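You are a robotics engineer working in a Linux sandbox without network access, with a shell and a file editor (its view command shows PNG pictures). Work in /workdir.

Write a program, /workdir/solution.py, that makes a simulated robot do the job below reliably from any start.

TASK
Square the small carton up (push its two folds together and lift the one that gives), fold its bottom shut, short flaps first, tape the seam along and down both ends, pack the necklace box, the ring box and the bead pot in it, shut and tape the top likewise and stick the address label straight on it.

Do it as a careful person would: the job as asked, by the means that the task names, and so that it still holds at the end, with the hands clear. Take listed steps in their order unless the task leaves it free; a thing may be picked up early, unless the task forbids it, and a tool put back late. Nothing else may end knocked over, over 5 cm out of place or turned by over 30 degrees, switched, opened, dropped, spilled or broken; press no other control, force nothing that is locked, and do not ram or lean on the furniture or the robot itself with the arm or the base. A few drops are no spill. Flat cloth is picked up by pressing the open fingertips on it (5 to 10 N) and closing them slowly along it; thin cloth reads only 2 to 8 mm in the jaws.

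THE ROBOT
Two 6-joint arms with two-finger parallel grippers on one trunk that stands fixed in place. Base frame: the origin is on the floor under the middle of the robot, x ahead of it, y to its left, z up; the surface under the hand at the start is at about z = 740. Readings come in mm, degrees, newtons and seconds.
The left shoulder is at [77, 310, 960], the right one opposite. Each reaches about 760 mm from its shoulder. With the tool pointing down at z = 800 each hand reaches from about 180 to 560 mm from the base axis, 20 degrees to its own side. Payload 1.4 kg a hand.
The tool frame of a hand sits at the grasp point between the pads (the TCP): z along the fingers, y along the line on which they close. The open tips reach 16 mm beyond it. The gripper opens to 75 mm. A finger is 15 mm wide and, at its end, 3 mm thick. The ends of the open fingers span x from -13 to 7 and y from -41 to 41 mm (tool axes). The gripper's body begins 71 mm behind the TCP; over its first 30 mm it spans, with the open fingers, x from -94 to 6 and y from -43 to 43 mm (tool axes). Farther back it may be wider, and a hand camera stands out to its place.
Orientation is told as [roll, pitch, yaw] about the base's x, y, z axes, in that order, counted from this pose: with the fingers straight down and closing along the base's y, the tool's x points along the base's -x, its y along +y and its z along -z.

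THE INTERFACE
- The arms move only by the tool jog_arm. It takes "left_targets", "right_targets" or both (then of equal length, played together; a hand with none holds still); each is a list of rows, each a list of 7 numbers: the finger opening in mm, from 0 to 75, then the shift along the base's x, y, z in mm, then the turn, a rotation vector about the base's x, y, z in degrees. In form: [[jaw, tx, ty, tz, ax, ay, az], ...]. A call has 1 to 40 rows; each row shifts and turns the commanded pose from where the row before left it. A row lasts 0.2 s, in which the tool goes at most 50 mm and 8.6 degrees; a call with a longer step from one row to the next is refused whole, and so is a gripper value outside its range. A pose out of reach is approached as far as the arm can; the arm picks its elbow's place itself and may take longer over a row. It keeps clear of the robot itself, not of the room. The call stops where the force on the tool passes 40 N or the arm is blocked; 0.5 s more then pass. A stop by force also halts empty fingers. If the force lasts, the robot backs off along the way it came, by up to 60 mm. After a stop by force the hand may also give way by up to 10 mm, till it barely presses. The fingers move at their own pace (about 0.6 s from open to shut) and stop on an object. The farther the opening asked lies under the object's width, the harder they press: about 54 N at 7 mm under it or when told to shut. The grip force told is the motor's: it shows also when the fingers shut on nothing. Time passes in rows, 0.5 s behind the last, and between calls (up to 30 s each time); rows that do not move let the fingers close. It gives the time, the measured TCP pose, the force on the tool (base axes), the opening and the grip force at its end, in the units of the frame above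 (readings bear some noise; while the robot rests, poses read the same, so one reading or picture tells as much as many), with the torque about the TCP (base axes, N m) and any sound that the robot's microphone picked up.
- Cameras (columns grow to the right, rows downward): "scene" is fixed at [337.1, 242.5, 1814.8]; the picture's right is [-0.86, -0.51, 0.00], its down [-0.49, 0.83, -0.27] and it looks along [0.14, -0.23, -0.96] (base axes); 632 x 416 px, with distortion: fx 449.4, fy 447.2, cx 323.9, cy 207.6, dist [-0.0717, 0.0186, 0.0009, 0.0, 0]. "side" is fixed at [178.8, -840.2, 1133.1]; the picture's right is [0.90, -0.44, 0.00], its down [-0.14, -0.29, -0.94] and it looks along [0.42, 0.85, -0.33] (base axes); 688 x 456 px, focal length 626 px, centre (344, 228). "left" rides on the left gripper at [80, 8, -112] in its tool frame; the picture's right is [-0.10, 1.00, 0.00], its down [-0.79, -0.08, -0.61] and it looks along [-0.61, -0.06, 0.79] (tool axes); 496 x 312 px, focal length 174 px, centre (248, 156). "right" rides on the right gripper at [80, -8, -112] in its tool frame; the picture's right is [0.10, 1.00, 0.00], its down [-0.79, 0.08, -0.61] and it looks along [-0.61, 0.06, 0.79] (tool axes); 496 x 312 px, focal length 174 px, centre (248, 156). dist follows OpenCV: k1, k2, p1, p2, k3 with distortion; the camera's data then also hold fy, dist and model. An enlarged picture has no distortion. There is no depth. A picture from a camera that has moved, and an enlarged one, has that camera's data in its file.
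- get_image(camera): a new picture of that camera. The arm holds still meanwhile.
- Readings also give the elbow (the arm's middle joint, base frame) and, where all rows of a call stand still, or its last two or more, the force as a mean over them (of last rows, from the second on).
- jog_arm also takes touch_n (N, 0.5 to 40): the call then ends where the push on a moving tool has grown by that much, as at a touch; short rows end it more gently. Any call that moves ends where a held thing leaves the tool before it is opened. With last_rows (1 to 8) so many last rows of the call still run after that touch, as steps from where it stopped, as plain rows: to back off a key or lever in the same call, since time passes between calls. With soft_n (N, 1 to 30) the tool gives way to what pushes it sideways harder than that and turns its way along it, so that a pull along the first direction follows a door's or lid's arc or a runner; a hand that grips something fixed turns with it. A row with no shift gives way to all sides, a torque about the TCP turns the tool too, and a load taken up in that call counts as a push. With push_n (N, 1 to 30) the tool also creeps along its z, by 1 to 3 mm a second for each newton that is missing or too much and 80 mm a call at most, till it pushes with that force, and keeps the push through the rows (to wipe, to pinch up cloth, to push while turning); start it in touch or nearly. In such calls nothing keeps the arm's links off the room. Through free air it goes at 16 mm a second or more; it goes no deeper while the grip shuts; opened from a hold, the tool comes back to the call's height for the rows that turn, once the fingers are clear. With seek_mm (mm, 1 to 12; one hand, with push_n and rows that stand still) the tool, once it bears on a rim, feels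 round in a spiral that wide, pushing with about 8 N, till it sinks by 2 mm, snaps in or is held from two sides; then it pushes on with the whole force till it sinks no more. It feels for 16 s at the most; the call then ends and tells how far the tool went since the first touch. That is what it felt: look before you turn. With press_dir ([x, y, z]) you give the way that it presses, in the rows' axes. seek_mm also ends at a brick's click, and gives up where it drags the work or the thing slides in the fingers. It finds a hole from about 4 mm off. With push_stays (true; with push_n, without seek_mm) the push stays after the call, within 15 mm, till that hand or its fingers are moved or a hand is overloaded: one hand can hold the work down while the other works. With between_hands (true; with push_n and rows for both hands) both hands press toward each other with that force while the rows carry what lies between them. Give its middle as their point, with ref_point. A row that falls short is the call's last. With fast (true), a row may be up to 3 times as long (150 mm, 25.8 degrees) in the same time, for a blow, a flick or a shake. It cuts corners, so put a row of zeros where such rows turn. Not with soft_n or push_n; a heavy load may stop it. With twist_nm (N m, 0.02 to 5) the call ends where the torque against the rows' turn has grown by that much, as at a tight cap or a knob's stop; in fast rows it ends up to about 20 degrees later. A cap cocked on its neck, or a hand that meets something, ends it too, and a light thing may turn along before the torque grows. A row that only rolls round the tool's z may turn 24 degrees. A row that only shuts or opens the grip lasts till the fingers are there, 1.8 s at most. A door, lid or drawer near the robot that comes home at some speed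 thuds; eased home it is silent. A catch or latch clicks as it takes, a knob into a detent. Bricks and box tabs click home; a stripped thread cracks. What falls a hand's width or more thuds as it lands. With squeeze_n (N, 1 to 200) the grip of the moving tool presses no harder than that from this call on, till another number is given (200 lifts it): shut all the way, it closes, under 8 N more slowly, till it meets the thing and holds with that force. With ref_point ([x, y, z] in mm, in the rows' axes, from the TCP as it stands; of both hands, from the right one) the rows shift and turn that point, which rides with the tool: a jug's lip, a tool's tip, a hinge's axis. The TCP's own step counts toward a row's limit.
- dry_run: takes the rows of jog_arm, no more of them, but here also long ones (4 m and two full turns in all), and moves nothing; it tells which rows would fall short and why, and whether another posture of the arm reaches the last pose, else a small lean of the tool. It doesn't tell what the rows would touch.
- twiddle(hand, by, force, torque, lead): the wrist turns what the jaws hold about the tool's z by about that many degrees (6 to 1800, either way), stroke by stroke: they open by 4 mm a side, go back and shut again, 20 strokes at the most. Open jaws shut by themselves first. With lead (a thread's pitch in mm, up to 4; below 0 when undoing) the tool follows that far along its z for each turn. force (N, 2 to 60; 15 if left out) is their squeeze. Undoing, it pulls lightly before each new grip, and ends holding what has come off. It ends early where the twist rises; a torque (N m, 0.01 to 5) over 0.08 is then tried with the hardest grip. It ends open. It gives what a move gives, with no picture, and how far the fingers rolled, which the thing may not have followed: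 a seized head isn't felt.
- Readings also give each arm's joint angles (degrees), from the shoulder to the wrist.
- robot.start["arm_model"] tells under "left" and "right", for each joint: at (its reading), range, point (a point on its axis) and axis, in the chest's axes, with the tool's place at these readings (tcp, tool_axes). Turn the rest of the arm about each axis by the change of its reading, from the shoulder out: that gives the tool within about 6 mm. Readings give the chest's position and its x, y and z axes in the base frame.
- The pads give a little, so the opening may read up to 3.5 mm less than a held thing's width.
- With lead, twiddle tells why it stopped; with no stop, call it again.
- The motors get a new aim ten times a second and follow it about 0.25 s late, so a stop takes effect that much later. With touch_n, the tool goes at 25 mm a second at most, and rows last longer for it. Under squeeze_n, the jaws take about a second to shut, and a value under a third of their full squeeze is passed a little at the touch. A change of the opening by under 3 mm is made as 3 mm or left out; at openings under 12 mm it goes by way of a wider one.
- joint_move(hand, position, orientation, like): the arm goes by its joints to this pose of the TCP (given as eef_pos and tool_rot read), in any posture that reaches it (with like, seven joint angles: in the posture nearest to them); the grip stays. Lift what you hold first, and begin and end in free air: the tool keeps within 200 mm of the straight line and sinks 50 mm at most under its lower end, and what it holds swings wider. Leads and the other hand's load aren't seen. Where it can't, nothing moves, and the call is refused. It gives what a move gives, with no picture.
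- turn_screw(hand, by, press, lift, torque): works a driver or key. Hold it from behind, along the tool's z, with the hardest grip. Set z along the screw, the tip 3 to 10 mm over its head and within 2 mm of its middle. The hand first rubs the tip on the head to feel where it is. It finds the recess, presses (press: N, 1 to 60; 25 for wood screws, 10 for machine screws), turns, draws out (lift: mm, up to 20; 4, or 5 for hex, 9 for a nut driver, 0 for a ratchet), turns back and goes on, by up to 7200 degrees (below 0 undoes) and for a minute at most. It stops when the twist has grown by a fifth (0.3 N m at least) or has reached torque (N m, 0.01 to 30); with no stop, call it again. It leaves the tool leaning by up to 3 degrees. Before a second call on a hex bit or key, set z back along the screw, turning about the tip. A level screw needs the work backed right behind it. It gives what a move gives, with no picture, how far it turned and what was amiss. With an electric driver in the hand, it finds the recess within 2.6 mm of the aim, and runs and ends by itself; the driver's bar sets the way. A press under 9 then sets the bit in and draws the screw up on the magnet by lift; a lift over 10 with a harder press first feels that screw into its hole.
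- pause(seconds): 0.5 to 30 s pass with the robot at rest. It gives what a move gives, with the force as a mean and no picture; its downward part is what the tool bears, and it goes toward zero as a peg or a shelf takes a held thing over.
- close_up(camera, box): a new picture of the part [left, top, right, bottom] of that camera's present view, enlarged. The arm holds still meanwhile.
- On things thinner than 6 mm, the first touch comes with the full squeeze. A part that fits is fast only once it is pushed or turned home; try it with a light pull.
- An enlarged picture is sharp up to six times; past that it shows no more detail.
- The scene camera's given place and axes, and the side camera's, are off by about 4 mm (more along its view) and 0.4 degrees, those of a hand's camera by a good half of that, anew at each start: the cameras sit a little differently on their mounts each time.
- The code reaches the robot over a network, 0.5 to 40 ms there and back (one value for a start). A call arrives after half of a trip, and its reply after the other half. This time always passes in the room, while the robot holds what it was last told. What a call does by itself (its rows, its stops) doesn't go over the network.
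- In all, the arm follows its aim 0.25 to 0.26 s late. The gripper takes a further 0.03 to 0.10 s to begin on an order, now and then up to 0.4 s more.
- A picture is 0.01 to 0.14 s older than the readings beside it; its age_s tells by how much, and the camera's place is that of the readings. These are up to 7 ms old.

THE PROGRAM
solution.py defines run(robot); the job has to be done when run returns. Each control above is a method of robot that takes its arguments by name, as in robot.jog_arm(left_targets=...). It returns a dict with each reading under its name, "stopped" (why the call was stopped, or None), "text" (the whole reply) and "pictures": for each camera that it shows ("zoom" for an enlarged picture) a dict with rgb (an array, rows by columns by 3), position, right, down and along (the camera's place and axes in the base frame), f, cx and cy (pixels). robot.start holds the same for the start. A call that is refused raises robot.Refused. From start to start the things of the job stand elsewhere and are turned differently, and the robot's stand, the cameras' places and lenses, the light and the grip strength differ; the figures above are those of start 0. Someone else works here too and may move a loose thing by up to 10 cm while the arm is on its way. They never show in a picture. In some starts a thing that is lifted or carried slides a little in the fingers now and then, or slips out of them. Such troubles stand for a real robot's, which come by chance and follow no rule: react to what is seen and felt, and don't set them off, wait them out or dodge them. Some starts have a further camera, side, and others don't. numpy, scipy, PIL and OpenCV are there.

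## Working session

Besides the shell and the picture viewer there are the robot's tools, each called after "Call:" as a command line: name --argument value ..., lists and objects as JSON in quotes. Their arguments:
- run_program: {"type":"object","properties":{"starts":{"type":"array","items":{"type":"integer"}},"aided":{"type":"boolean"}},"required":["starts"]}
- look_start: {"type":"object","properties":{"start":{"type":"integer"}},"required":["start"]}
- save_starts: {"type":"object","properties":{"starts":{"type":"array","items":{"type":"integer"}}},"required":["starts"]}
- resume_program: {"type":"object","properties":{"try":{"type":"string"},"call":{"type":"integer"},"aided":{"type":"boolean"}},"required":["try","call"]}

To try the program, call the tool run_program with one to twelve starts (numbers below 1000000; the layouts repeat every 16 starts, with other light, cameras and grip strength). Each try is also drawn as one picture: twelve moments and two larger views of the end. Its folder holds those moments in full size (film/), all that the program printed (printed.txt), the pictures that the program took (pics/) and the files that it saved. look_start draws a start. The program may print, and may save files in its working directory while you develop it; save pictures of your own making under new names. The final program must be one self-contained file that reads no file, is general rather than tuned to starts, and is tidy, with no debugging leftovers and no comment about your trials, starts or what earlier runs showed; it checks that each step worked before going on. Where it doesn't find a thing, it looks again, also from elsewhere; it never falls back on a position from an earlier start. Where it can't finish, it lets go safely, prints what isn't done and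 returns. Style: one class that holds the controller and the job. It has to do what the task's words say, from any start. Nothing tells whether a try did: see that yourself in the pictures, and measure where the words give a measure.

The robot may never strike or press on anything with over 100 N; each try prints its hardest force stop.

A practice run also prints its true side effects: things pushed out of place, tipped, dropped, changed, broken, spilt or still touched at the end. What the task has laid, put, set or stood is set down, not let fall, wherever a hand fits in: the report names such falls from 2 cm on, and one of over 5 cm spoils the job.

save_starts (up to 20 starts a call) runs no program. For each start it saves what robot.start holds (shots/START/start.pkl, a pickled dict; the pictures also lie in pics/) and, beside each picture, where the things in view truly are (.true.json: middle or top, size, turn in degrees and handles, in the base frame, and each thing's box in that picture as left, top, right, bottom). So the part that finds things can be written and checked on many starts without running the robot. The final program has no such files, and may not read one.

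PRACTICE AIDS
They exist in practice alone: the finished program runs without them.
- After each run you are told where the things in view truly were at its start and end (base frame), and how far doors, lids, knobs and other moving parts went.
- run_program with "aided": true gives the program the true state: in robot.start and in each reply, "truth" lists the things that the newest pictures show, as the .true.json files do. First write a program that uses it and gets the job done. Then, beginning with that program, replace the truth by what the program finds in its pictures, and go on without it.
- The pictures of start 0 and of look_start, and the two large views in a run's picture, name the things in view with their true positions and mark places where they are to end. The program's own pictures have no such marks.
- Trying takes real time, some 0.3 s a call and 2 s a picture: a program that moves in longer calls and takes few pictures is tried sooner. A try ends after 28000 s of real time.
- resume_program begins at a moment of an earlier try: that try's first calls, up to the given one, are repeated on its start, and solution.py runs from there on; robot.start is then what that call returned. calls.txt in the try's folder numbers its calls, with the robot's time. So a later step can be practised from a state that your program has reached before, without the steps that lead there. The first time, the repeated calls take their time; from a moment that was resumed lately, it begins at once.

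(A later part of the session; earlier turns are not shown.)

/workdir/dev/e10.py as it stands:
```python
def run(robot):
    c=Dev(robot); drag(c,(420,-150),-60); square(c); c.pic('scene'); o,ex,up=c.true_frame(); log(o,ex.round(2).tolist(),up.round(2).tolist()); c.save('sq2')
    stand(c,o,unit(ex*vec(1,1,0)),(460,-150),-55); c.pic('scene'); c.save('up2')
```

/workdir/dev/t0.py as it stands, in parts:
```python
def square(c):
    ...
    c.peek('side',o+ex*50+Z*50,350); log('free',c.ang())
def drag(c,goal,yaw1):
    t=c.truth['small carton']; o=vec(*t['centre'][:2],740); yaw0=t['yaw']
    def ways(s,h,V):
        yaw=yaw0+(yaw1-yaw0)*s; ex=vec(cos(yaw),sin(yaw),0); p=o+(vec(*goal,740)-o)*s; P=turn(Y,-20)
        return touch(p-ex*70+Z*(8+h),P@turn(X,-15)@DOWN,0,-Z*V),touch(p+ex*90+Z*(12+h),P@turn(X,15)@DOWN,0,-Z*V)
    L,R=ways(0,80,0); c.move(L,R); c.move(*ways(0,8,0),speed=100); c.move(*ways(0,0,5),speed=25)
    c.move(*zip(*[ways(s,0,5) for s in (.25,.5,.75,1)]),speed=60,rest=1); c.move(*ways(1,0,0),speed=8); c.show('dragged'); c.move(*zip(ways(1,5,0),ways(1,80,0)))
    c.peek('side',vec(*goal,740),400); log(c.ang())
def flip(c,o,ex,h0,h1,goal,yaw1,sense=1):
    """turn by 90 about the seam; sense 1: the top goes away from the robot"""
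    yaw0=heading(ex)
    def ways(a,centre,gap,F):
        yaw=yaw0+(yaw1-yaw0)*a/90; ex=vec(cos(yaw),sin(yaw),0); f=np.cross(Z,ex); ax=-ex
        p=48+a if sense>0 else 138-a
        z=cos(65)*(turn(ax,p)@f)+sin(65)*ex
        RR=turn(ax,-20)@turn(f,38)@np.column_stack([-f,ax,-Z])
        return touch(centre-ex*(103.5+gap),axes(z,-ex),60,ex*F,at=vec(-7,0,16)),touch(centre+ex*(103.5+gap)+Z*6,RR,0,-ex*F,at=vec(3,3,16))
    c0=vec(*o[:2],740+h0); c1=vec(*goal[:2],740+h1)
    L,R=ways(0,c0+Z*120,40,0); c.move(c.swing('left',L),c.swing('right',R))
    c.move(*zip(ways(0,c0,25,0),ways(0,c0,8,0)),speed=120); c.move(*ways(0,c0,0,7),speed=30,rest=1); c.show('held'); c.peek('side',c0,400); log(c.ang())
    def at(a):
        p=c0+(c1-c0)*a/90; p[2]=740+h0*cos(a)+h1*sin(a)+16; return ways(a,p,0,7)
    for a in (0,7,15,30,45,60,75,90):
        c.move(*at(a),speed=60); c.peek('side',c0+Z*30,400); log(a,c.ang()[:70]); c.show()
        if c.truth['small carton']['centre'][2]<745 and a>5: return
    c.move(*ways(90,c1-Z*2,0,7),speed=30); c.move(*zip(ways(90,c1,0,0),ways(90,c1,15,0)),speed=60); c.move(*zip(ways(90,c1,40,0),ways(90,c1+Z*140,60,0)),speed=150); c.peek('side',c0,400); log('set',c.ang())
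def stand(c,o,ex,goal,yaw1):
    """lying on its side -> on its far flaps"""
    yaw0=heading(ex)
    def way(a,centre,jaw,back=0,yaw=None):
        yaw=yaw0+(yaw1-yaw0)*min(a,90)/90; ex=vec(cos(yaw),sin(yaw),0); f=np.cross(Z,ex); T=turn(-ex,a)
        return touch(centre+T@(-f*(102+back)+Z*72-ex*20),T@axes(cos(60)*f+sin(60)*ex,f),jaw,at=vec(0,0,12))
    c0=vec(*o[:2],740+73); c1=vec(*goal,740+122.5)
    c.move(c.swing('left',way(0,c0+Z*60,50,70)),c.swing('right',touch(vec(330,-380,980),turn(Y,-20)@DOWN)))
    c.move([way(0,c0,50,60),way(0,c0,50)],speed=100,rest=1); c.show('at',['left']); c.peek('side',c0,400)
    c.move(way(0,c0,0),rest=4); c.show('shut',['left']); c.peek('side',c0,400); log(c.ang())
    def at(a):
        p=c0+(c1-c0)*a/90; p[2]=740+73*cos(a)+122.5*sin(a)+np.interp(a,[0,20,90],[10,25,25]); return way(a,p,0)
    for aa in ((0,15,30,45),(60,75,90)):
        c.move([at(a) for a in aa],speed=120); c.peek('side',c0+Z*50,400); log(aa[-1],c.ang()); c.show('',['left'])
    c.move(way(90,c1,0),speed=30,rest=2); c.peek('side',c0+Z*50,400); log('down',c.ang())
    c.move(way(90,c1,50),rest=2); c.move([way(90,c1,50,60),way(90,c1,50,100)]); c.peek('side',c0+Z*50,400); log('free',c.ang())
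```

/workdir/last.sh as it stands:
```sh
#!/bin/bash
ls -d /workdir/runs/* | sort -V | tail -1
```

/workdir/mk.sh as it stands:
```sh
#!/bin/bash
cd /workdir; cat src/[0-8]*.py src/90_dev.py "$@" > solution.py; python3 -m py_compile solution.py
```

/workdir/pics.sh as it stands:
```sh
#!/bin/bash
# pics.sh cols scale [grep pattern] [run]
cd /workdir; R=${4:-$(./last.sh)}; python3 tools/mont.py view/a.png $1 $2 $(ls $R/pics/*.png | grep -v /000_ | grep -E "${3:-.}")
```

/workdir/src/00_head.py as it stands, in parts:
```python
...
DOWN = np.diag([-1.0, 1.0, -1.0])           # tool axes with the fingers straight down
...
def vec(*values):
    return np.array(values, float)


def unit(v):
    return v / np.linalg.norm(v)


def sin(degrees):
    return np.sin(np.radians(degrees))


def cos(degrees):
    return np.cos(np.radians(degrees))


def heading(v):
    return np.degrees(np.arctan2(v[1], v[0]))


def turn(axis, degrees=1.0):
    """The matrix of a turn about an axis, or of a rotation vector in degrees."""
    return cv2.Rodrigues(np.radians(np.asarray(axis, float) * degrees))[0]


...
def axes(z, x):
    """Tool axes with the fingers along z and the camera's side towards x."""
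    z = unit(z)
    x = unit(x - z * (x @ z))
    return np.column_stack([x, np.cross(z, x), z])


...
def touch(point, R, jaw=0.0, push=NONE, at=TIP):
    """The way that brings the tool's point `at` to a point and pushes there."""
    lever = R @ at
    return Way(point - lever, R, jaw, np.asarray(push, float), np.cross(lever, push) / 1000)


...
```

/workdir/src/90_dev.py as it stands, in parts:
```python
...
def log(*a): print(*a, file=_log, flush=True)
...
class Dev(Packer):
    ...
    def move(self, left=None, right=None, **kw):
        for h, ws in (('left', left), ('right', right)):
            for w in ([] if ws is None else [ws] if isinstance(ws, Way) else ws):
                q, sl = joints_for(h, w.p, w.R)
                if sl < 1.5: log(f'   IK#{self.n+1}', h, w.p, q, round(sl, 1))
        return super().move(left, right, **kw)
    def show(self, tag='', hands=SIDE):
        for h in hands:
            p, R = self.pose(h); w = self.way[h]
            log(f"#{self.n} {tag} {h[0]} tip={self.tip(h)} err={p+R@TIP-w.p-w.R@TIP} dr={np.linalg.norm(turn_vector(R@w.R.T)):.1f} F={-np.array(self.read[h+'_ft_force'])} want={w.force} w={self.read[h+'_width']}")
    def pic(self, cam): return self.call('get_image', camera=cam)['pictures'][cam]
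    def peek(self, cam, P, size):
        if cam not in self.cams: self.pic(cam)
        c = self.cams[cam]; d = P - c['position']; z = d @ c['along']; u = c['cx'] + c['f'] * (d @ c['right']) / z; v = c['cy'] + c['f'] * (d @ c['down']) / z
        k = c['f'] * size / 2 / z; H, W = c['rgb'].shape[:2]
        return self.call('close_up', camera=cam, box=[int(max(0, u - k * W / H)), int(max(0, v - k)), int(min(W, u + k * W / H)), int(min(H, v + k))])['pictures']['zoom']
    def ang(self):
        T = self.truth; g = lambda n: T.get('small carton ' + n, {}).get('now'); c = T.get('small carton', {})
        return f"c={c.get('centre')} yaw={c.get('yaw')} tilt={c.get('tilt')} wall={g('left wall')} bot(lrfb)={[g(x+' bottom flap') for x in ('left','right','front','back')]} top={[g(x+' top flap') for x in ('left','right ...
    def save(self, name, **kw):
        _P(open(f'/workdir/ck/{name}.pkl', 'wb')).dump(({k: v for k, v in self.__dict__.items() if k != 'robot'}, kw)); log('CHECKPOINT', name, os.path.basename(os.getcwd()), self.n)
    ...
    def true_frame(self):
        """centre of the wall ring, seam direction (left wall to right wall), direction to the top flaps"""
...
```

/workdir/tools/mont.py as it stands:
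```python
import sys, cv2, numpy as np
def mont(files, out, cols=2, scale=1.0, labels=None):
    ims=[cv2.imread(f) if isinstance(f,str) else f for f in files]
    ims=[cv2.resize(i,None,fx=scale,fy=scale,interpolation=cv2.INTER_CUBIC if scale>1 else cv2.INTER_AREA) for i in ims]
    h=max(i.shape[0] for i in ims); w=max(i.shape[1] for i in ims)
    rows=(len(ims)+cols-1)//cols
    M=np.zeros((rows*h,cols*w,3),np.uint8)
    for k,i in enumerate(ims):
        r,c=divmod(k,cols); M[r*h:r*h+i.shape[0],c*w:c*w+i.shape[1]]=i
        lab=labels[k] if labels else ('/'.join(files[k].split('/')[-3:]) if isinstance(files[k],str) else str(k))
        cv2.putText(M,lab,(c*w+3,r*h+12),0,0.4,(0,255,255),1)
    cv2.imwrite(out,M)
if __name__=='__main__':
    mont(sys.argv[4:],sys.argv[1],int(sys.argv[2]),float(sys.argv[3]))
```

```bash
cd /workdir && cut -c1-200 $(./last.sh)/log.txt; ./pics.sh 6 0.33
```

```text
#5 dragged l tip=[392.9 -89.1 754.3] err=[7.9 0.3 6.3] dr=1.4 F=[ 0.9 -0.9 -0.9] want=[0. 0. 0.] w=0.0
#5 dragged r tip=[ 459.8 -222.7  757.1] err=[-5.2  5.2  5.1] dr=2.0 F=[-0.7 -0.2 -1.1] want=[0. 0. 0.] w=0.0
c=[440.0, -126.0, 742.0] yaw=-86.0 tilt=0 wall=2.0 bot(lrfb)=[0.0, -0.0, 0.0, 0.0] top=[0.0, -0.0, 0.0, 0.0]
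shortened 19.801196889127596
rest 31.6
135 c=[444.0, -115.0, 742.0] yaw=-85.0 tilt=0 wall=135.0 bot(lrfb)=[0.0, -0.0, 0.1, 0.0] top=[1.5, -0.0, 0.1, -0.0]
#22  r tip=[ 443.8 -116.1  838.7] err=[  2.3 -16.1  -2.8] dr=3.1 F=[-0.   2.  -6.8] want=[ 0.  0. -6.] w=45.0
free c=[442.0, -114.0, 742.0] yaw=-86.0 tilt=0 wall=81.0 bot(lrfb)=[0.0, -0.0, 0.1, 0.0] top=[1.3, -0.0, 0.1, -0.0]
[ 442.9 -125.7  812.8] [0.07, -1.0, -0.05] [1.0, 0.07, -0.0]
CHECKPOINT sq2 031_start2 25
   IK#26 left [ 263.3 -107.   945. ] [ 75.8  30.9 146.1 -87.  109.5 -90. ] 1.0
   IK#27 left [ 273.3 -106.4  885. ] [  73.9   47.9  142.5 -100.5  107.7  -90. ] -12.5
   IK#27 left [ 333.2 -102.4  885. ] [ 63.5  48.4 138.3 -96.6  97.2 -90. ] -8.6
   !#27 left hand out of reach, approached as far as the arm can: row 3 (row 3: the arm would meet the robot's body; short by 19.0 mm and 2.0 degrees)
#27 at l tip=[ 272.2 -117.9  907.4] err=[-5.   2.1 -7.6] dr=5.2 F=[ 0.6 -0.  -1.5] want=[0. 0. 0.] w=49.6
   IK#29 left [ 333.2 -102.4  885. ] [ 63.5  48.4 138.3 -96.6  97.2 -90. ] -8.6
   !#29 left hand out of reach, approached as far as the arm can: row 1 (row 1: the arm would meet the robot's body; short by 39.0 mm and 2.0 degrees)
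#29 shut l tip=[ 273.1 -119.4  907.3] err=[-36.6  -1.5   7.3] dr=5.2 F=[ 0.5 -0.5 -0.9] want=[0. 0. 0.] w=0.0
c=[425.0, -129.0, 742.0] yaw=-75.0 tilt=0 wall=62.7 bot(lrfb)=[0.0, -0.0, 0.1, 0.0] top=[1.3, -0.0, 0.1, -0.0]
   IK#31 left [ 333.2 -102.4  895. ] [ 63.5  45.8 139.  -94.8  97.2 -90. ] -6.8
45 c=[425.0, -129.0, 742.0] yaw=-75.0 tilt=0 wall=62.7 bot(lrfb)=[0.0, -0.0, 0.1, 0.0] top=[1.3, -0.0, 0.1, -0.0]
#32  l tip=[ 390.7 -128.9 1070.9] err=[-36.6  -0.1  46. ] dr=4.6 F=[ 1.8 -2.8  1.7] want=[0. 0. 0.] w=0.0
90 c=[425.0, -129.0, 742.0] yaw=-75.0 tilt=0 wall=62.7 bot(lrfb)=[0.0, -0.0, 0.1, 0.0] top=[1.3, -0.0, 0.1, -0.0]
#34  l tip=[ 474.1  -96.2 1033.2] err=[-35.4  -1.   45.7] dr=4.2 F=[ 1.7 -0.9  0.6] want=[0. 0. 0.] w=0.0
down c=[425.0, -129.0, 742.0] yaw=-75.0 tilt=0 wall=62.7 bot(lrfb)=[0.0, -0.0, 0.1, 0.0] top=[1.3, -0.0, 0.1, -0.0]
free c=[425.0, -129.0, 742.0] yaw=-75.0 tilt=0 wall=62.7 bot(lrfb)=[0.0, -0.0, 0.1, 0.0] top=[1.3, -0.0, 0.1, -0.0]
CHECKPOINT up2 031_start2 40
```

View /workdir/view/a.png

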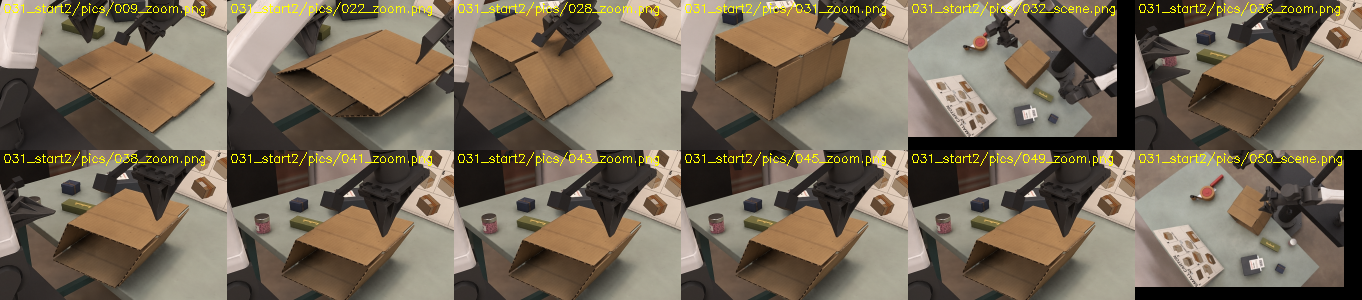

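```bash
cd /workdir && python3 - <<'E'
s=open('dev/t0.py').read()
a=s.index("def drag"); b=s.index("def flip")
s=s[:a]+'''def slide(c,goal,yaw1):
    t=c.truth['small carton']; o=vec(*t['centre'][:2],740); yaw0=t['yaw']
    def ways(s,gap,h,F,V):
        yaw=yaw0+(yaw1-yaw0)*s; ex=vec(cos(yaw),sin(yaw),0); f=np.cross(Z,ex); p=o+(vec(*goal,740)-o)*s+ex*70
        u,half=(ex,174) if yaw0<-45 else (-f,126); Q=turn(Z,heading(u)+90)@turn(Y,-15)
        return touch(p-u*(half+gap)+Z*h,Q@turn(X,-8)@DOWN,0,u*F-Z*V),touch(p+u*(half+gap)+Z*h,Q@turn(X,8)@DOWN,0,-u*F-Z*V)
    c.move(*ways(0,14,90,0,0)); c.move(*ways(0,14,8,0,0),speed=100); c.move(*ways(0,14,0,0,4),speed=25); c.move(*ways(0,0,0,6,4),speed=40); c.show('held')
    c.move(*zip(*[ways(s,0,0,6,3) for s in (.25,.5,.75,1)]),speed=80,rest=1); c.show('slid'); c.move(*zip(ways(1,0,1,0,0),ways(1,20,5,0,0),ways(1,20,60,0,0)),speed=80)
    c.peek('side',vec(*goal,740),400); log(c.ang())
'''+s[b:]
s=s.replace("def way(a,centre,jaw,back=0,yaw=None):","def way(a,centre,jaw,back=0):").replace("T@axes(cos(60)*f+sin(60)*ex,f),jaw","turn(-ex,a+15)@axes(cos(60)*f+sin(60)*ex,f),jaw").replace("+Z*72-ex*20)","+Z*(72+back*.25)-ex*20)")
s=s.replace("way(0,c0+Z*60,50,70)","way(0,c0+Z*90,50,50)").replace("way(0,c0,50,60)","way(0,c0,50,45)")
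open('dev/t0.py','w').write(s)
open('dev/e10.py','w').write('''def run(robot):
    c=Dev(robot); slide(c,(470,-170),-68); square(c); c.pic('scene'); o,ex,up=c.true_frame(); log(o,ex.round(2).tolist(),up.round(2).tolist()); c.save('sq2')
    stand(c,o,unit(ex*vec(1,1,0)),(450,-150),-52); c.pic('scene'); c.save('up2')
''')
E
./mk.sh dev/t0.py dev/e10.py
```

```text
(no output)
```

Call:
run_program --starts '[2]' --aided true

```text
start 2: the program ran to its end; ended at 68 s after 40 calls; force stops 0; side effects: none; picture: runs/032_start2/film.png
truly, at the start (base frame, mm): small carton middle [438.0, -122.0, 742.0], turned -90.0 degrees; necklace box middle [497.0, 101.0, 753.0], turned 110.0 degrees; small carton inside top [394.0, -122.0, 813.0], turned -90.0 degrees; ring box middle [560.0, 265.0, 758.0], turned 19.0 degrees; bead pot middle [370.0, 194.0, 767.0], turned -110.0 degrees; address label middle [660.0, 131.0, 815.0], turned -120.0 degrees; small carton left bottom flap middle [356.0, -91.0, 748.0], turned to 0.0 degrees (shut 90.0, open 0.0); small carton front bottom flap middle [352.0, -122.0, 742.0], turned to 0.0 degrees (shut 90.0, open 0.0); small carton left wall middle [439.0, -92.0, 748.0], turned to 2.0 degrees (shut 90.0, open 0.0); small carton back bottom flap middle [351.0, -261.0, 751.0], turned to 0.0 degrees (shut 90.0, open 0.0); small carton right bottom flap middle [355.0, -292.0, 744.0], turned to -0.0 degrees (shut 90.0, open 0.0); small carton back wall middle [437.0, -262.0, 751.0], turned to 178.0 degrees (shut 90.0, open 0.0); small carton left top flap middle [521.0, -93.0, 748.0], turned to 0.0 degrees (shut 90.0, open 0.0); small carton right wall middle [437.0, -293.0, 744.0], turned to 2.0 degrees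 (shut 90.0, open 0.0); small carton front top flap middle [525.0, -123.0, 742.0], turned to 0.0 degrees (shut 90.0, open 0.0); small carton back top flap middle [524.0, -263.0, 751.0], turned to 0.0 degrees (shut 90.0, open 0.0)
truly, at the end (base frame, mm): small carton middle [345.0, -212.0, 861.0], turned -51.0 degrees; necklace box middle [497.0, 101.0, 753.0], turned 110.0 degrees; small carton inside top [401.0, -167.0, 906.0], turned -51.0 degrees; ring box middle [560.0, 265.0, 758.0], turned 19.0 degrees; bead pot middle [370.0, 194.0, 767.0], turned -110.0 degrees; address label middle [660.0, 131.0, 815.0], turned -120.0 degrees; small carton back bottom flap middle [473.0, -145.0, 948.0], turned to -1.4 degrees (shut 90.0, open 0.0); small carton front bottom flap middle [345.0, -212.0, 948.0], turned to 0.3 degrees (shut 90.0, open 0.0); small carton right bottom flap middle [472.0, -259.0, 944.0], turned to -0.0 degrees (shut 90.0, open 0.0); small carton left bottom flap middle [346.0, -99.0, 944.0], turned to 0.0 degrees (shut 90.0, open 0.0); small carton back wall middle [473.0, -146.0, 861.0], turned to 101.6 degrees (shut 90.0, open 0.0); small carton right wall middle [473.0, -259.0, 861.0], turned to 78.4 degrees (shut 90.0, open 0.0); small carton left wall middle [346.0, -99.0, 861.0], turned to 78.4 degrees (shut 90.0, open 0.0); small carton front top flap middle [346.0, -212.0, 775.0], turned to 1.5 degrees (shut 90.0, open 0.0); small carton right top flap middle [472.0, -259.0, 779.0], turned to -0.0 degrees (shut 90.0, open 0.0); small carton back top flap middle [473.0, -146.0, 775.0], turned to -0.1 degrees (shut 90.0, open 0.0)
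truly, parts that move: small carton left bottom flap turns from 90 (shut) to 0 (open) degrees: 0 at the start, 0 to 0 on the way, 0 at the end; small carton front bottom flap turns from 90 (shut) to 0 (open) degrees: 0 at the start, 0 to 0.3 on the way, 0.3 at the end; small carton left wall turns from 90 (shut) to 0 (open) degrees: 2 at the start, 2 to 135 on the way, 78.4 at the end; small carton back bottom flap turns from 90 (shut) to 0 (open) degrees: 0 at the start, -9.2 to 0 on the way, -1.4 at the end; small carton right bottom flap turns from 90 (shut) to 0 (open) degrees: -0 at the start, -0 to -0 on the way, -0 at the end; small carton back wall turns from 90 (shut) to 0 (open) degrees: 178 at the start, 45 to 178 on the way, 101.6 at the end; small carton left top flap turns from 90 (shut) to 0 (open) degrees: 0 at the start, 0 to 0.2 on the way, 0.2 at the end; small carton right wall turns from 90 (shut) to 0 (open) degrees: 2 at the start, 2 to 135 on the way, 78.4 at the end
```

```bash
cd /workdir && cut -c1-200 $(./last.sh)/log.txt; ./pics.sh 6 0.33
```

```text
#4 held l tip=[434.7 -30.6 743.2] err=[ -3.3 -12.6   3.2] dr=3.0 F=[ 1.3 -4.7 -4.6] want=[ 0. -6. -4.] w=0.0
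#4 held r tip=[ 434.7 -370.4  741.7] err=[-3.3 -4.4  1.7] dr=0.7 F=[ 2.3  6.8 -7. ] want=[-0.  6. -4.] w=0.0
#5 slid l tip=[436.4 -44.9 743.1] err=[ 5.3 28.7  3.1] dr=4.9 F=[ 1.6 -9.8 -4.5] want=[ 2.2 -5.6 -3. ] w=0.0
#5 slid r tip=[ 498.  -379.6  739.6] err=[-63.4  16.6  -0.4] dr=14.7 F=[ 4.   4.  -5.8] want=[-2.2  5.6 -3. ] w=0.0
   IK#6 right [ 565.9 -418.4  815.3] [-15.2  73.2  25.3  74.3  74.6 -37.3] 1.3
c=[462.0, -152.0, 742.0] yaw=-77.0 tilt=0 wall=2.0 bot(lrfb)=[0.0, -0.0, 0.0, 0.0] top=[0.0, -0.0, 0.0, 0.0]
shortened 19.031654258993512
   IK#16 right [ 507.2 -400.7  865.6] [-22.   76.6  13.8 100.8  53.7 -43.4] -12.8
rest 31.6
135 c=[466.0, -138.0, 742.0] yaw=-79.0 tilt=0 wall=135.0 bot(lrfb)=[0.0, -0.0, 0.3, 0.0] top=[0.2, -0.0, 0.0, -0.0]
#22  r tip=[ 463.5 -141.1  837.9] err=[  4.1 -15.   -3.6] dr=2.5 F=[-3.7  3.7 -9.3] want=[ 0.  0. -6.] w=45.0
free c=[464.0, -135.0, 742.0] yaw=-80.0 tilt=0 wall=81.1 bot(lrfb)=[0.0, -0.0, 0.3, 0.0] top=[0.2, -0.0, 0.0, -0.0]
[ 466.1 -146.7  812.7] [0.18, -0.98, -0.05] [0.98, 0.18, 0.0]
CHECKPOINT sq2 032_start2 25
#27 at l tip=[ 363.7 -146.4  882.8] err=[-1.   2.3 -1.7] dr=0.4 F=[ 0.7 -0.7 -0.6] want=[0. 0. 0.] w=49.6
#29 shut l tip=[ 366.  -151.9  900.8] err=[ 1.3 -3.2 16.3] dr=2.8 F=[-0.6  0.7 -1.6] want=[0. 0. 0.] w=2.6
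c=[458.0, -138.0, 746.0] yaw=-80.0 tilt=3 wall=78.2 bot(lrfb)=[0.0, -0.0, 0.3, -9.2] top=[0.2, -0.0, 0.0, -0.0]
45 c=[367.0, -164.0, 854.0] yaw=-66.0 tilt=57 wall=78.6 bot(lrfb)=[0.0, -0.0, 0.3, -1.7] top=[0.2, -0.0, 1.3, -0.0]
#32  l tip=[ 429.2 -138.9 1018.3] err=[-3.6  2.7 -6.2] dr=1.0 F=[-0.5  2.5  0.1] want=[0. 0. 0.] w=2.4
90 c=[369.0, -190.0, 908.0] yaw=-51.0 tilt=101 wall=78.6 bot(lrfb)=[0.0, -0.0, 0.3, -1.9] top=[0.2, -0.0, 1.3, -0.0]
#34  l tip=[494.3 -88.2 981.9] err=[-1.8  4.7 -5.7] dr=1.1 F=[ 1.2 -0.   0.8] want=[0. 0. 0.] w=2.4
down c=[372.0, -192.0, 887.0] yaw=-51.0 tilt=101 wall=78.6 bot(lrfb)=[0.0, -0.0, 0.3, -1.9] top=[0.2, -0.0, 1.3, 0.0]
free c=[345.0, -212.0, 861.0] yaw=-51.0 tilt=90 wall=78.4 bot(lrfb)=[0.0, -0.0, 0.3, -1.4] top=[0.2, -0.0, 1.5, -0.1]
CHECKPOINT up2 032_start2 40
```

View /workdir/view/a.png

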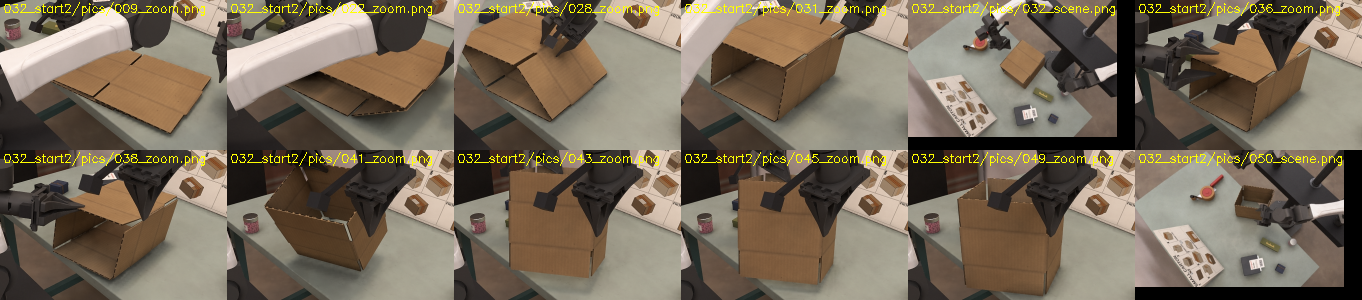

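```bash
cd /workdir && cat src/00_head.py src/10_motion.py src/90_dev.py mk.sh
```

```text
import re
from collections import namedtuple

import cv2
import numpy as np
from scipy.spatial.transform import Rotation

# Units are mm, degrees and newtons, in the robot's base frame.
X, Y, Z = np.eye(3)
NONE = np.zeros(3)
DOWN = np.diag([-1.0, 1.0, -1.0])           # tool axes with the fingers straight down
TIP = np.array([0.0, 0.0, 16.0])            # the fingertips in the tool's frame
SIDE = {"left": 1, "right": -1}

# The arms: link lengths, joint ranges and joint stiffness (N m / rad).
UPPER, FORE, LINK = 264.0, np.hypot(245, 60), 74.0
BEND = np.degrees(np.arctan2(60, 245))
HAND = np.array([44.0, 0.0, 166.3])
RANGE = np.array([[-148, 173], [-88, 118], [2, 175], [-88, 88], [2, 178], [-118, 118]], float)
STIFF = np.array([80.0, 80.0, 80.0, 10.0, 10.0, 10.0])

# Where a hand is wanted: TCP, tool axes, opening, and the force and the torque about the TCP that it exerts.
Way = namedtuple("Way", "p R jaw force torque")


class Trouble(Exception):
    """A step has failed."""


def vec(*values):
    return np.array(values, float)


def unit(v):
    return v / np.linalg.norm(v)


def sin(degrees):
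    return np.sin(np.radians(degrees))


def cos(degrees):
    return np.cos(np.radians(degrees))


def heading(v):
    return np.degrees(np.arctan2(v[1], v[0]))


def turn(axis, degrees=1.0):
    """The matrix of a turn about an axis, or of a rotation vector in degrees."""
    return cv2.Rodrigues(np.radians(np.asarray(axis, float) * degrees))[0]


def turn_vector(R):
    return np.degrees(Rotation.from_matrix(R).as_rotvec())


def axes(z, x):
    """Tool axes with the fingers along z and the camera's side towards x."""
    z = unit(z)
    x = unit(x - z * (x @ z))
    return np.column_stack([x, np.cross(z, x), z])


def joints_for(hand, p, R):
    """The joint angles for a tool pose, and how far inside the arm's reach it is (below 0: outside)."""
    side = SIDE[hand]
    wrist = p - R @ HAND - vec(60, 300 * side, 960)
    swing = heading(wrist)
    local = turn(Z, -swing) @ R
    pitch = np.degrees(np.arctan2(-local[2, 2], local[0, 2]))
    yaw = np.degrees(np.arcsin(np.clip(local[1, 2], -1, 1)))
    rest = (turn(Y, pitch) @ turn(Z, yaw)).T @ local
    roll = np.degrees(np.arctan2(rest[2, 1], rest[1, 1]))
    out, up = np.hypot(*wrist[:2]) - 20 - LINK * cos(pitch), wrist[2] + LINK * sin(pitch)
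    span = np.hypot(out, up)
    elbow = np.degrees(np.arccos(np.clip((span ** 2 - UPPER ** 2 - FORE ** 2) / (2 * UPPER * FORE), -1, 1)))
    shoulder = np.degrees(np.arctan2(out, up) - np.arctan2(FORE * sin(elbow), UPPER + FORE * cos(elbow)))
    q = vec(-side * swing, shoulder, elbow + BEND, pitch - (shoulder + elbow + BEND - 90), 90 + side * yaw, -side * roll)
    return q, min((q - RANGE[:, 0]).min(), (RANGE[:, 1] - q).min(), (UPPER + FORE - span) / 2)


def chain(hand, q):
    """Points on the six joints' axes, those axes, the TCP and the tool axes at some joint angles."""
    side = SIDE[hand]
    base, R1 = vec(60, 300 * side, 960), turn(Z, -side * q[0])
    shoulder = base + R1 @ vec(20, 0, 0)
    elbow = shoulder + R1 @ turn(Y, q[1]) @ vec(0, 0, UPPER)
    R3 = R1 @ turn(Y, q[1] + q[2] - 90)
    fourth = elbow + R3 @ vec(245, 0, 60)
    R4 = R3 @ turn(Y, q[3])
    wrist = fourth + R4 @ vec(LINK, 0, 0)
    R = R4 @ turn(Z, side * (q[4] - 90)) @ turn(X, -side * q[5]) @ turn(Y, 90)
    points = np.array([base, shoulder, elbow, fourth, wrist, wrist])
    hinges = np.array([-side * Z, R1[:, 1], R1[:, 1], R1[:, 1], side * R4[:, 2], -side * R[:, 2]])
    return points, hinges, wrist + R @ HAND, R


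def command_for(hand, way):
    """The pose to ask of the soft arm so that it comes to lie, and to push, as the way says."""
    q, _ = joints_for(hand, way.p, way.R)
    points, hinges, p, _ = chain(hand, q)
    torques = np.cross(hinges, p - points) @ way.force / 1000 + hinges @ way.torque
    q = np.clip(q + np.degrees(torques / STIFF), RANGE[:, 0] + 1.5, RANGE[:, 1] - 1.5)
    q[2] = max(q[2], BEND + 6)
    return chain(hand, q)[2:]


def touch(point, R, jaw=0.0, push=NONE, at=TIP):
    """The way that brings the tool's point `at` to a point and pushes there."""
    lever = R @ at
    return Way(point - lever, R, jaw, np.asarray(push, float), np.cross(lever, push) / 1000)


def between(a, b, share):
    R = turn(turn_vector(b.R @ a.R.T), share) @ a.R
    return Way(a.p + (b.p - a.p) * share, R, b.jaw, a.force + (b.force - a.force) * share,
               a.torque + (b.torque - a.torque) * share)


class Packer:
    def __init__(self, robot):
        self.robot = robot
        self.read = dict(robot.start)
        self.asked, self.way = {}, {}
        for hand in SIDE:
            self.take_over(hand, min(75.0, self.read[hand + "_width"]))

    # ---------------------------------------------------------------- moving

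    def call(self, name, **arguments):
        reply = getattr(self.robot, name)(**arguments)
        self.read.update(reply)
        return reply

    def pose(self, hand):
        turned = Rotation.from_euler("xyz", self.read[hand + "_tool_rot"], degrees=True).as_matrix()
        return np.array(self.read[hand + "_eef_pos"], float), turned @ DOWN

    def tip(self, hand):
        p, R = self.pose(hand)
        return p + R @ TIP

    def take_over(self, hand, jaw):
        """Go on from where the hand is, as the robot does after a stop."""
        self.asked[hand] = self.pose(hand)
        self.way[hand] = Way(*self.pose(hand), jaw, NONE, NONE)

    def move(self, left=None, right=None, speed=200.0, spin=40.0, rest=0, **options):
        """Take the hands through their ways together, on straight lines. False if they were stopped."""
        plans = {hand: [ways] if isinstance(ways, Way) else list(ways)
                 for hand, ways in (("left", left), ("right", right)) if ways is not None}
        stations = {hand: [(self.way[hand], self.asked[hand])] for hand in plans}
        for k in range(max(map(len, plans.values()))):
            legs = {hand: (stations[hand][-1][0], plans[hand][min(k, len(plans[hand]) - 1)]) for hand in plans}
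            seconds = max(max(np.linalg.norm(b.p - a.p) / speed, np.linalg.norm(turn_vector(b.R @ a.R.T)) / spin,
                              np.linalg.norm(command_for(hand, b)[0] - command_for(hand, a)[0]) / speed)
                          for hand, (a, b) in legs.items())
            count = max(1, int(np.ceil(seconds / 0.2 - 1e-6)))
            for step in range(1, count + 1):
                self.add_station(stations, {hand: between(*legs[hand], step / count) for hand in plans})
        for _ in range(rest):
            for line in stations.values():
                line.append(line[-1])
        total = len(stations[next(iter(plans))]) - 1
        return all(self.play({hand: line[first:first + 41] for hand, line in stations.items()}, options)
                   for first in range(0, total, 40))

    @staticmethod
    def add_station(stations, ways):
        """Append one step for each hand, cut into as many rows as the robot's limits ask for."""
        goals = {hand: command_for(hand, way) for hand, way in ways.items()}
        starts = {hand: stations[hand][-1][1] for hand in ways}
        steps = {hand: (goals[hand][0] - starts[hand][0], turn_vector(goals[hand][1] @ starts[hand][1].T)) for hand in ways}
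        count = int(max(max(np.linalg.norm(shift) / 49, np.linalg.norm(twist) / 8.5) for shift, twist in steps.values())) + 1
        for hand, (shift, twist) in steps.items():
            p, R = starts[hand]
            stations[hand] += [(ways[hand], (p + shift * k / count, turn(twist, k / count) @ R)) for k in range(1, count + 1)]

    def play(self, stations, options):
        rows = {hand + "_targets": [[float(way.jaw), *map(float, p - p0), *map(float, turn_vector(R @ R0.T))]
                                    for (_, (p0, R0)), (way, (p, R)) in zip(line, line[1:])]
                for hand, line in stations.items()}
        reply = self.call("jog_arm", **rows, **options)
        short = re.search(r"out of reach[^\n]*?row (\d+)", reply["text"])
        for hand, line in stations.items():
            self.way[hand], self.asked[hand] = line[min(int(short.group(1)), len(line) - 1) if short else -1]
            if reply["stopped"]:
                self.take_over(hand, self.way[hand].jaw)
        return not reply["stopped"] and not short

    def swing(self, hand, goal):
        """The ways to a goal along which every joint turns evenly."""
        start = self.way[hand]
        q0, q1 = joints_for(hand, start.p, start.R)[0], joints_for(hand, goal.p, goal.R)[0]
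        count = int(np.abs(q1 - q0).max() / 12) + 1
        ways = []
        for share in np.arange(1, count + 1) / count:
            p, R = chain(hand, q0 + (q1 - q0) * share)[2:]
            ways.append(between(start, goal, share)._replace(p=p, R=R))
        return ways

    def shifted(self, hand, by, **changes):
        return self.way[hand]._replace(p=self.way[hand].p + by, **changes)

    def slack(self, hand):
        """The hand's present way without its push."""
        return self.way[hand]._replace(force=NONE, torque=NONE)


# ======================================================================== development only
import os, pickle, json
np.set_printoptions(precision=1, suppress=True, linewidth=170)
_log = open('log.txt', 'w')
def log(*a): print(*a, file=_log, flush=True)
class _P(pickle.Pickler):
    def persistent_id(self, o):
        if isinstance(o, type) and globals().get(o.__name__) is o and o.__module__ == Packer.__module__: return o.__name__
class _U(pickle.Unpickler):
    def persistent_load(self, n): return globals()[n]
class Dev(Packer):
    def __init__(self, robot):
        self.n = 0; self.truth = {}; self.cams = dict(robot.start.get('pictures') or {})
        super().__init__(robot); self.note(robot.start)
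    def note(self, r):
        for t in r.get('truth') or []: self.truth[t['name']] = dict(t, n=self.n)
    def call(self, name, **kw):
        self.n += 1; r = super().call(name, **kw); self.note(r)
        if name == 'get_image': self.cams[kw['camera']] = r['pictures'][kw['camera']]
        if name == 'jog_arm':
            for l in r['text'].split('\n'):
                if l and not l.startswith(('time_s', 'left_', 'right_', 'chest', 'truth', 'stops so far')) and 'joints allow' not in l: log(f'   !#{self.n}', l[:230])
        return r
    def move(self, left=None, right=None, **kw):
        for h, ws in (('left', left), ('right', right)):
            for w in ([] if ws is None else [ws] if isinstance(ws, Way) else ws):
                q, sl = joints_for(h, w.p, w.R)
                if sl < 1.5: log(f'   IK#{self.n+1}', h, w.p, q, round(sl, 1))
        return super().move(left, right, **kw)
    def show(self, tag='', hands=SIDE):
        for h in hands:
            p, R = self.pose(h); w = self.way[h]
            log(f"#{self.n} {tag} {h[0]} tip={self.tip(h)} err={p+R@TIP-w.p-w.R@TIP} dr={np.linalg.norm(turn_vector(R@w.R.T)):.1f} F={-np.array(self.read[h+'_ft_force'])} want={w.force} w={self.read[h+'_width']}")
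    def pic(self, cam): return self.call('get_image', camera=cam)['pictures'][cam]
    def peek(self, cam, P, size):
        if cam not in self.cams: self.pic(cam)
        c = self.cams[cam]; d = P - c['position']; z = d @ c['along']; u = c['cx'] + c['f'] * (d @ c['right']) / z; v = c['cy'] + c['f'] * (d @ c['down']) / z
        k = c['f'] * size / 2 / z; H, W = c['rgb'].shape[:2]
        return self.call('close_up', camera=cam, box=[int(max(0, u - k * W / H)), int(max(0, v - k)), int(min(W, u + k * W / H)), int(min(H, v + k))])['pictures']['zoom']
    def ang(self):
        T = self.truth; g = lambda n: T.get('small carton ' + n, {}).get('now'); c = T.get('small carton', {})
        return f"c={c.get('centre')} yaw={c.get('yaw')} tilt={c.get('tilt')} wall={g('left wall')} bot(lrfb)={[g(x+' bottom flap') for x in ('left','right','front','back')]} top={[g(x+' top flap') for x in ('left','right','front','back')]}"
    def save(self, name, **kw):
        _P(open(f'/workdir/ck/{name}.pkl', 'wb')).dump(({k: v for k, v in self.__dict__.items() if k != 'robot'}, kw)); log('CHECKPOINT', name, os.path.basename(os.getcwd()), self.n)
    def restore(self, name):
        d, kw = _U(open(f'/workdir/ck/{name}.pkl', 'rb')).load(); self.__dict__.update(d); return kw
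    def true_frame(self):
        """centre of the wall ring, seam direction (left wall to right wall), direction to the top flaps"""
        T = {k[13:]: np.array(t['centre']) for k, t in self.truth.items() if k.startswith('small carton') and 'centre' in t and t['n'] == self.n}
        P = {k[13:]: np.array(t['pivot']) for k, t in self.truth.items() if k.endswith('flap') and t['n'] == self.n}
        M = {'': (0, 0, -71.7), 'back wall': (0, 0, 71.7), 'left wall': (-101.7, 0, 0), 'right wall': (101.7, 0, 0)}
        a = [M[k] for k in M if k in T]; b = [T[k] for k in M if k in T]
        for k, p in P.items():
            s, e, _ = k.split(); m = M['' if s == 'front' else s + ' wall']; a.append((m[0], (47 if s in ('left', 'right') else 50.5) * (1 if e == 'top' else -1), m[2])); b.append(p)
        a, b = np.array(a, float), np.array(b, float); R = Rotation.align_vectors(b - b.mean(0), a - a.mean(0))[0].as_matrix()
        return b.mean(0) - R @ a.mean(0), R[:, 0], R[:, 1]
    def wall(self, P):
        self.peek('side' if 'side' in self.cams else 'scene', P, 350); return self.truth['small carton left wall']['now']
#!/bin/bash
cd /workdir; cat src/[0-8]*.py src/90_dev.py "$@" > solution.py; python3 -m py_compile solution.py
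```

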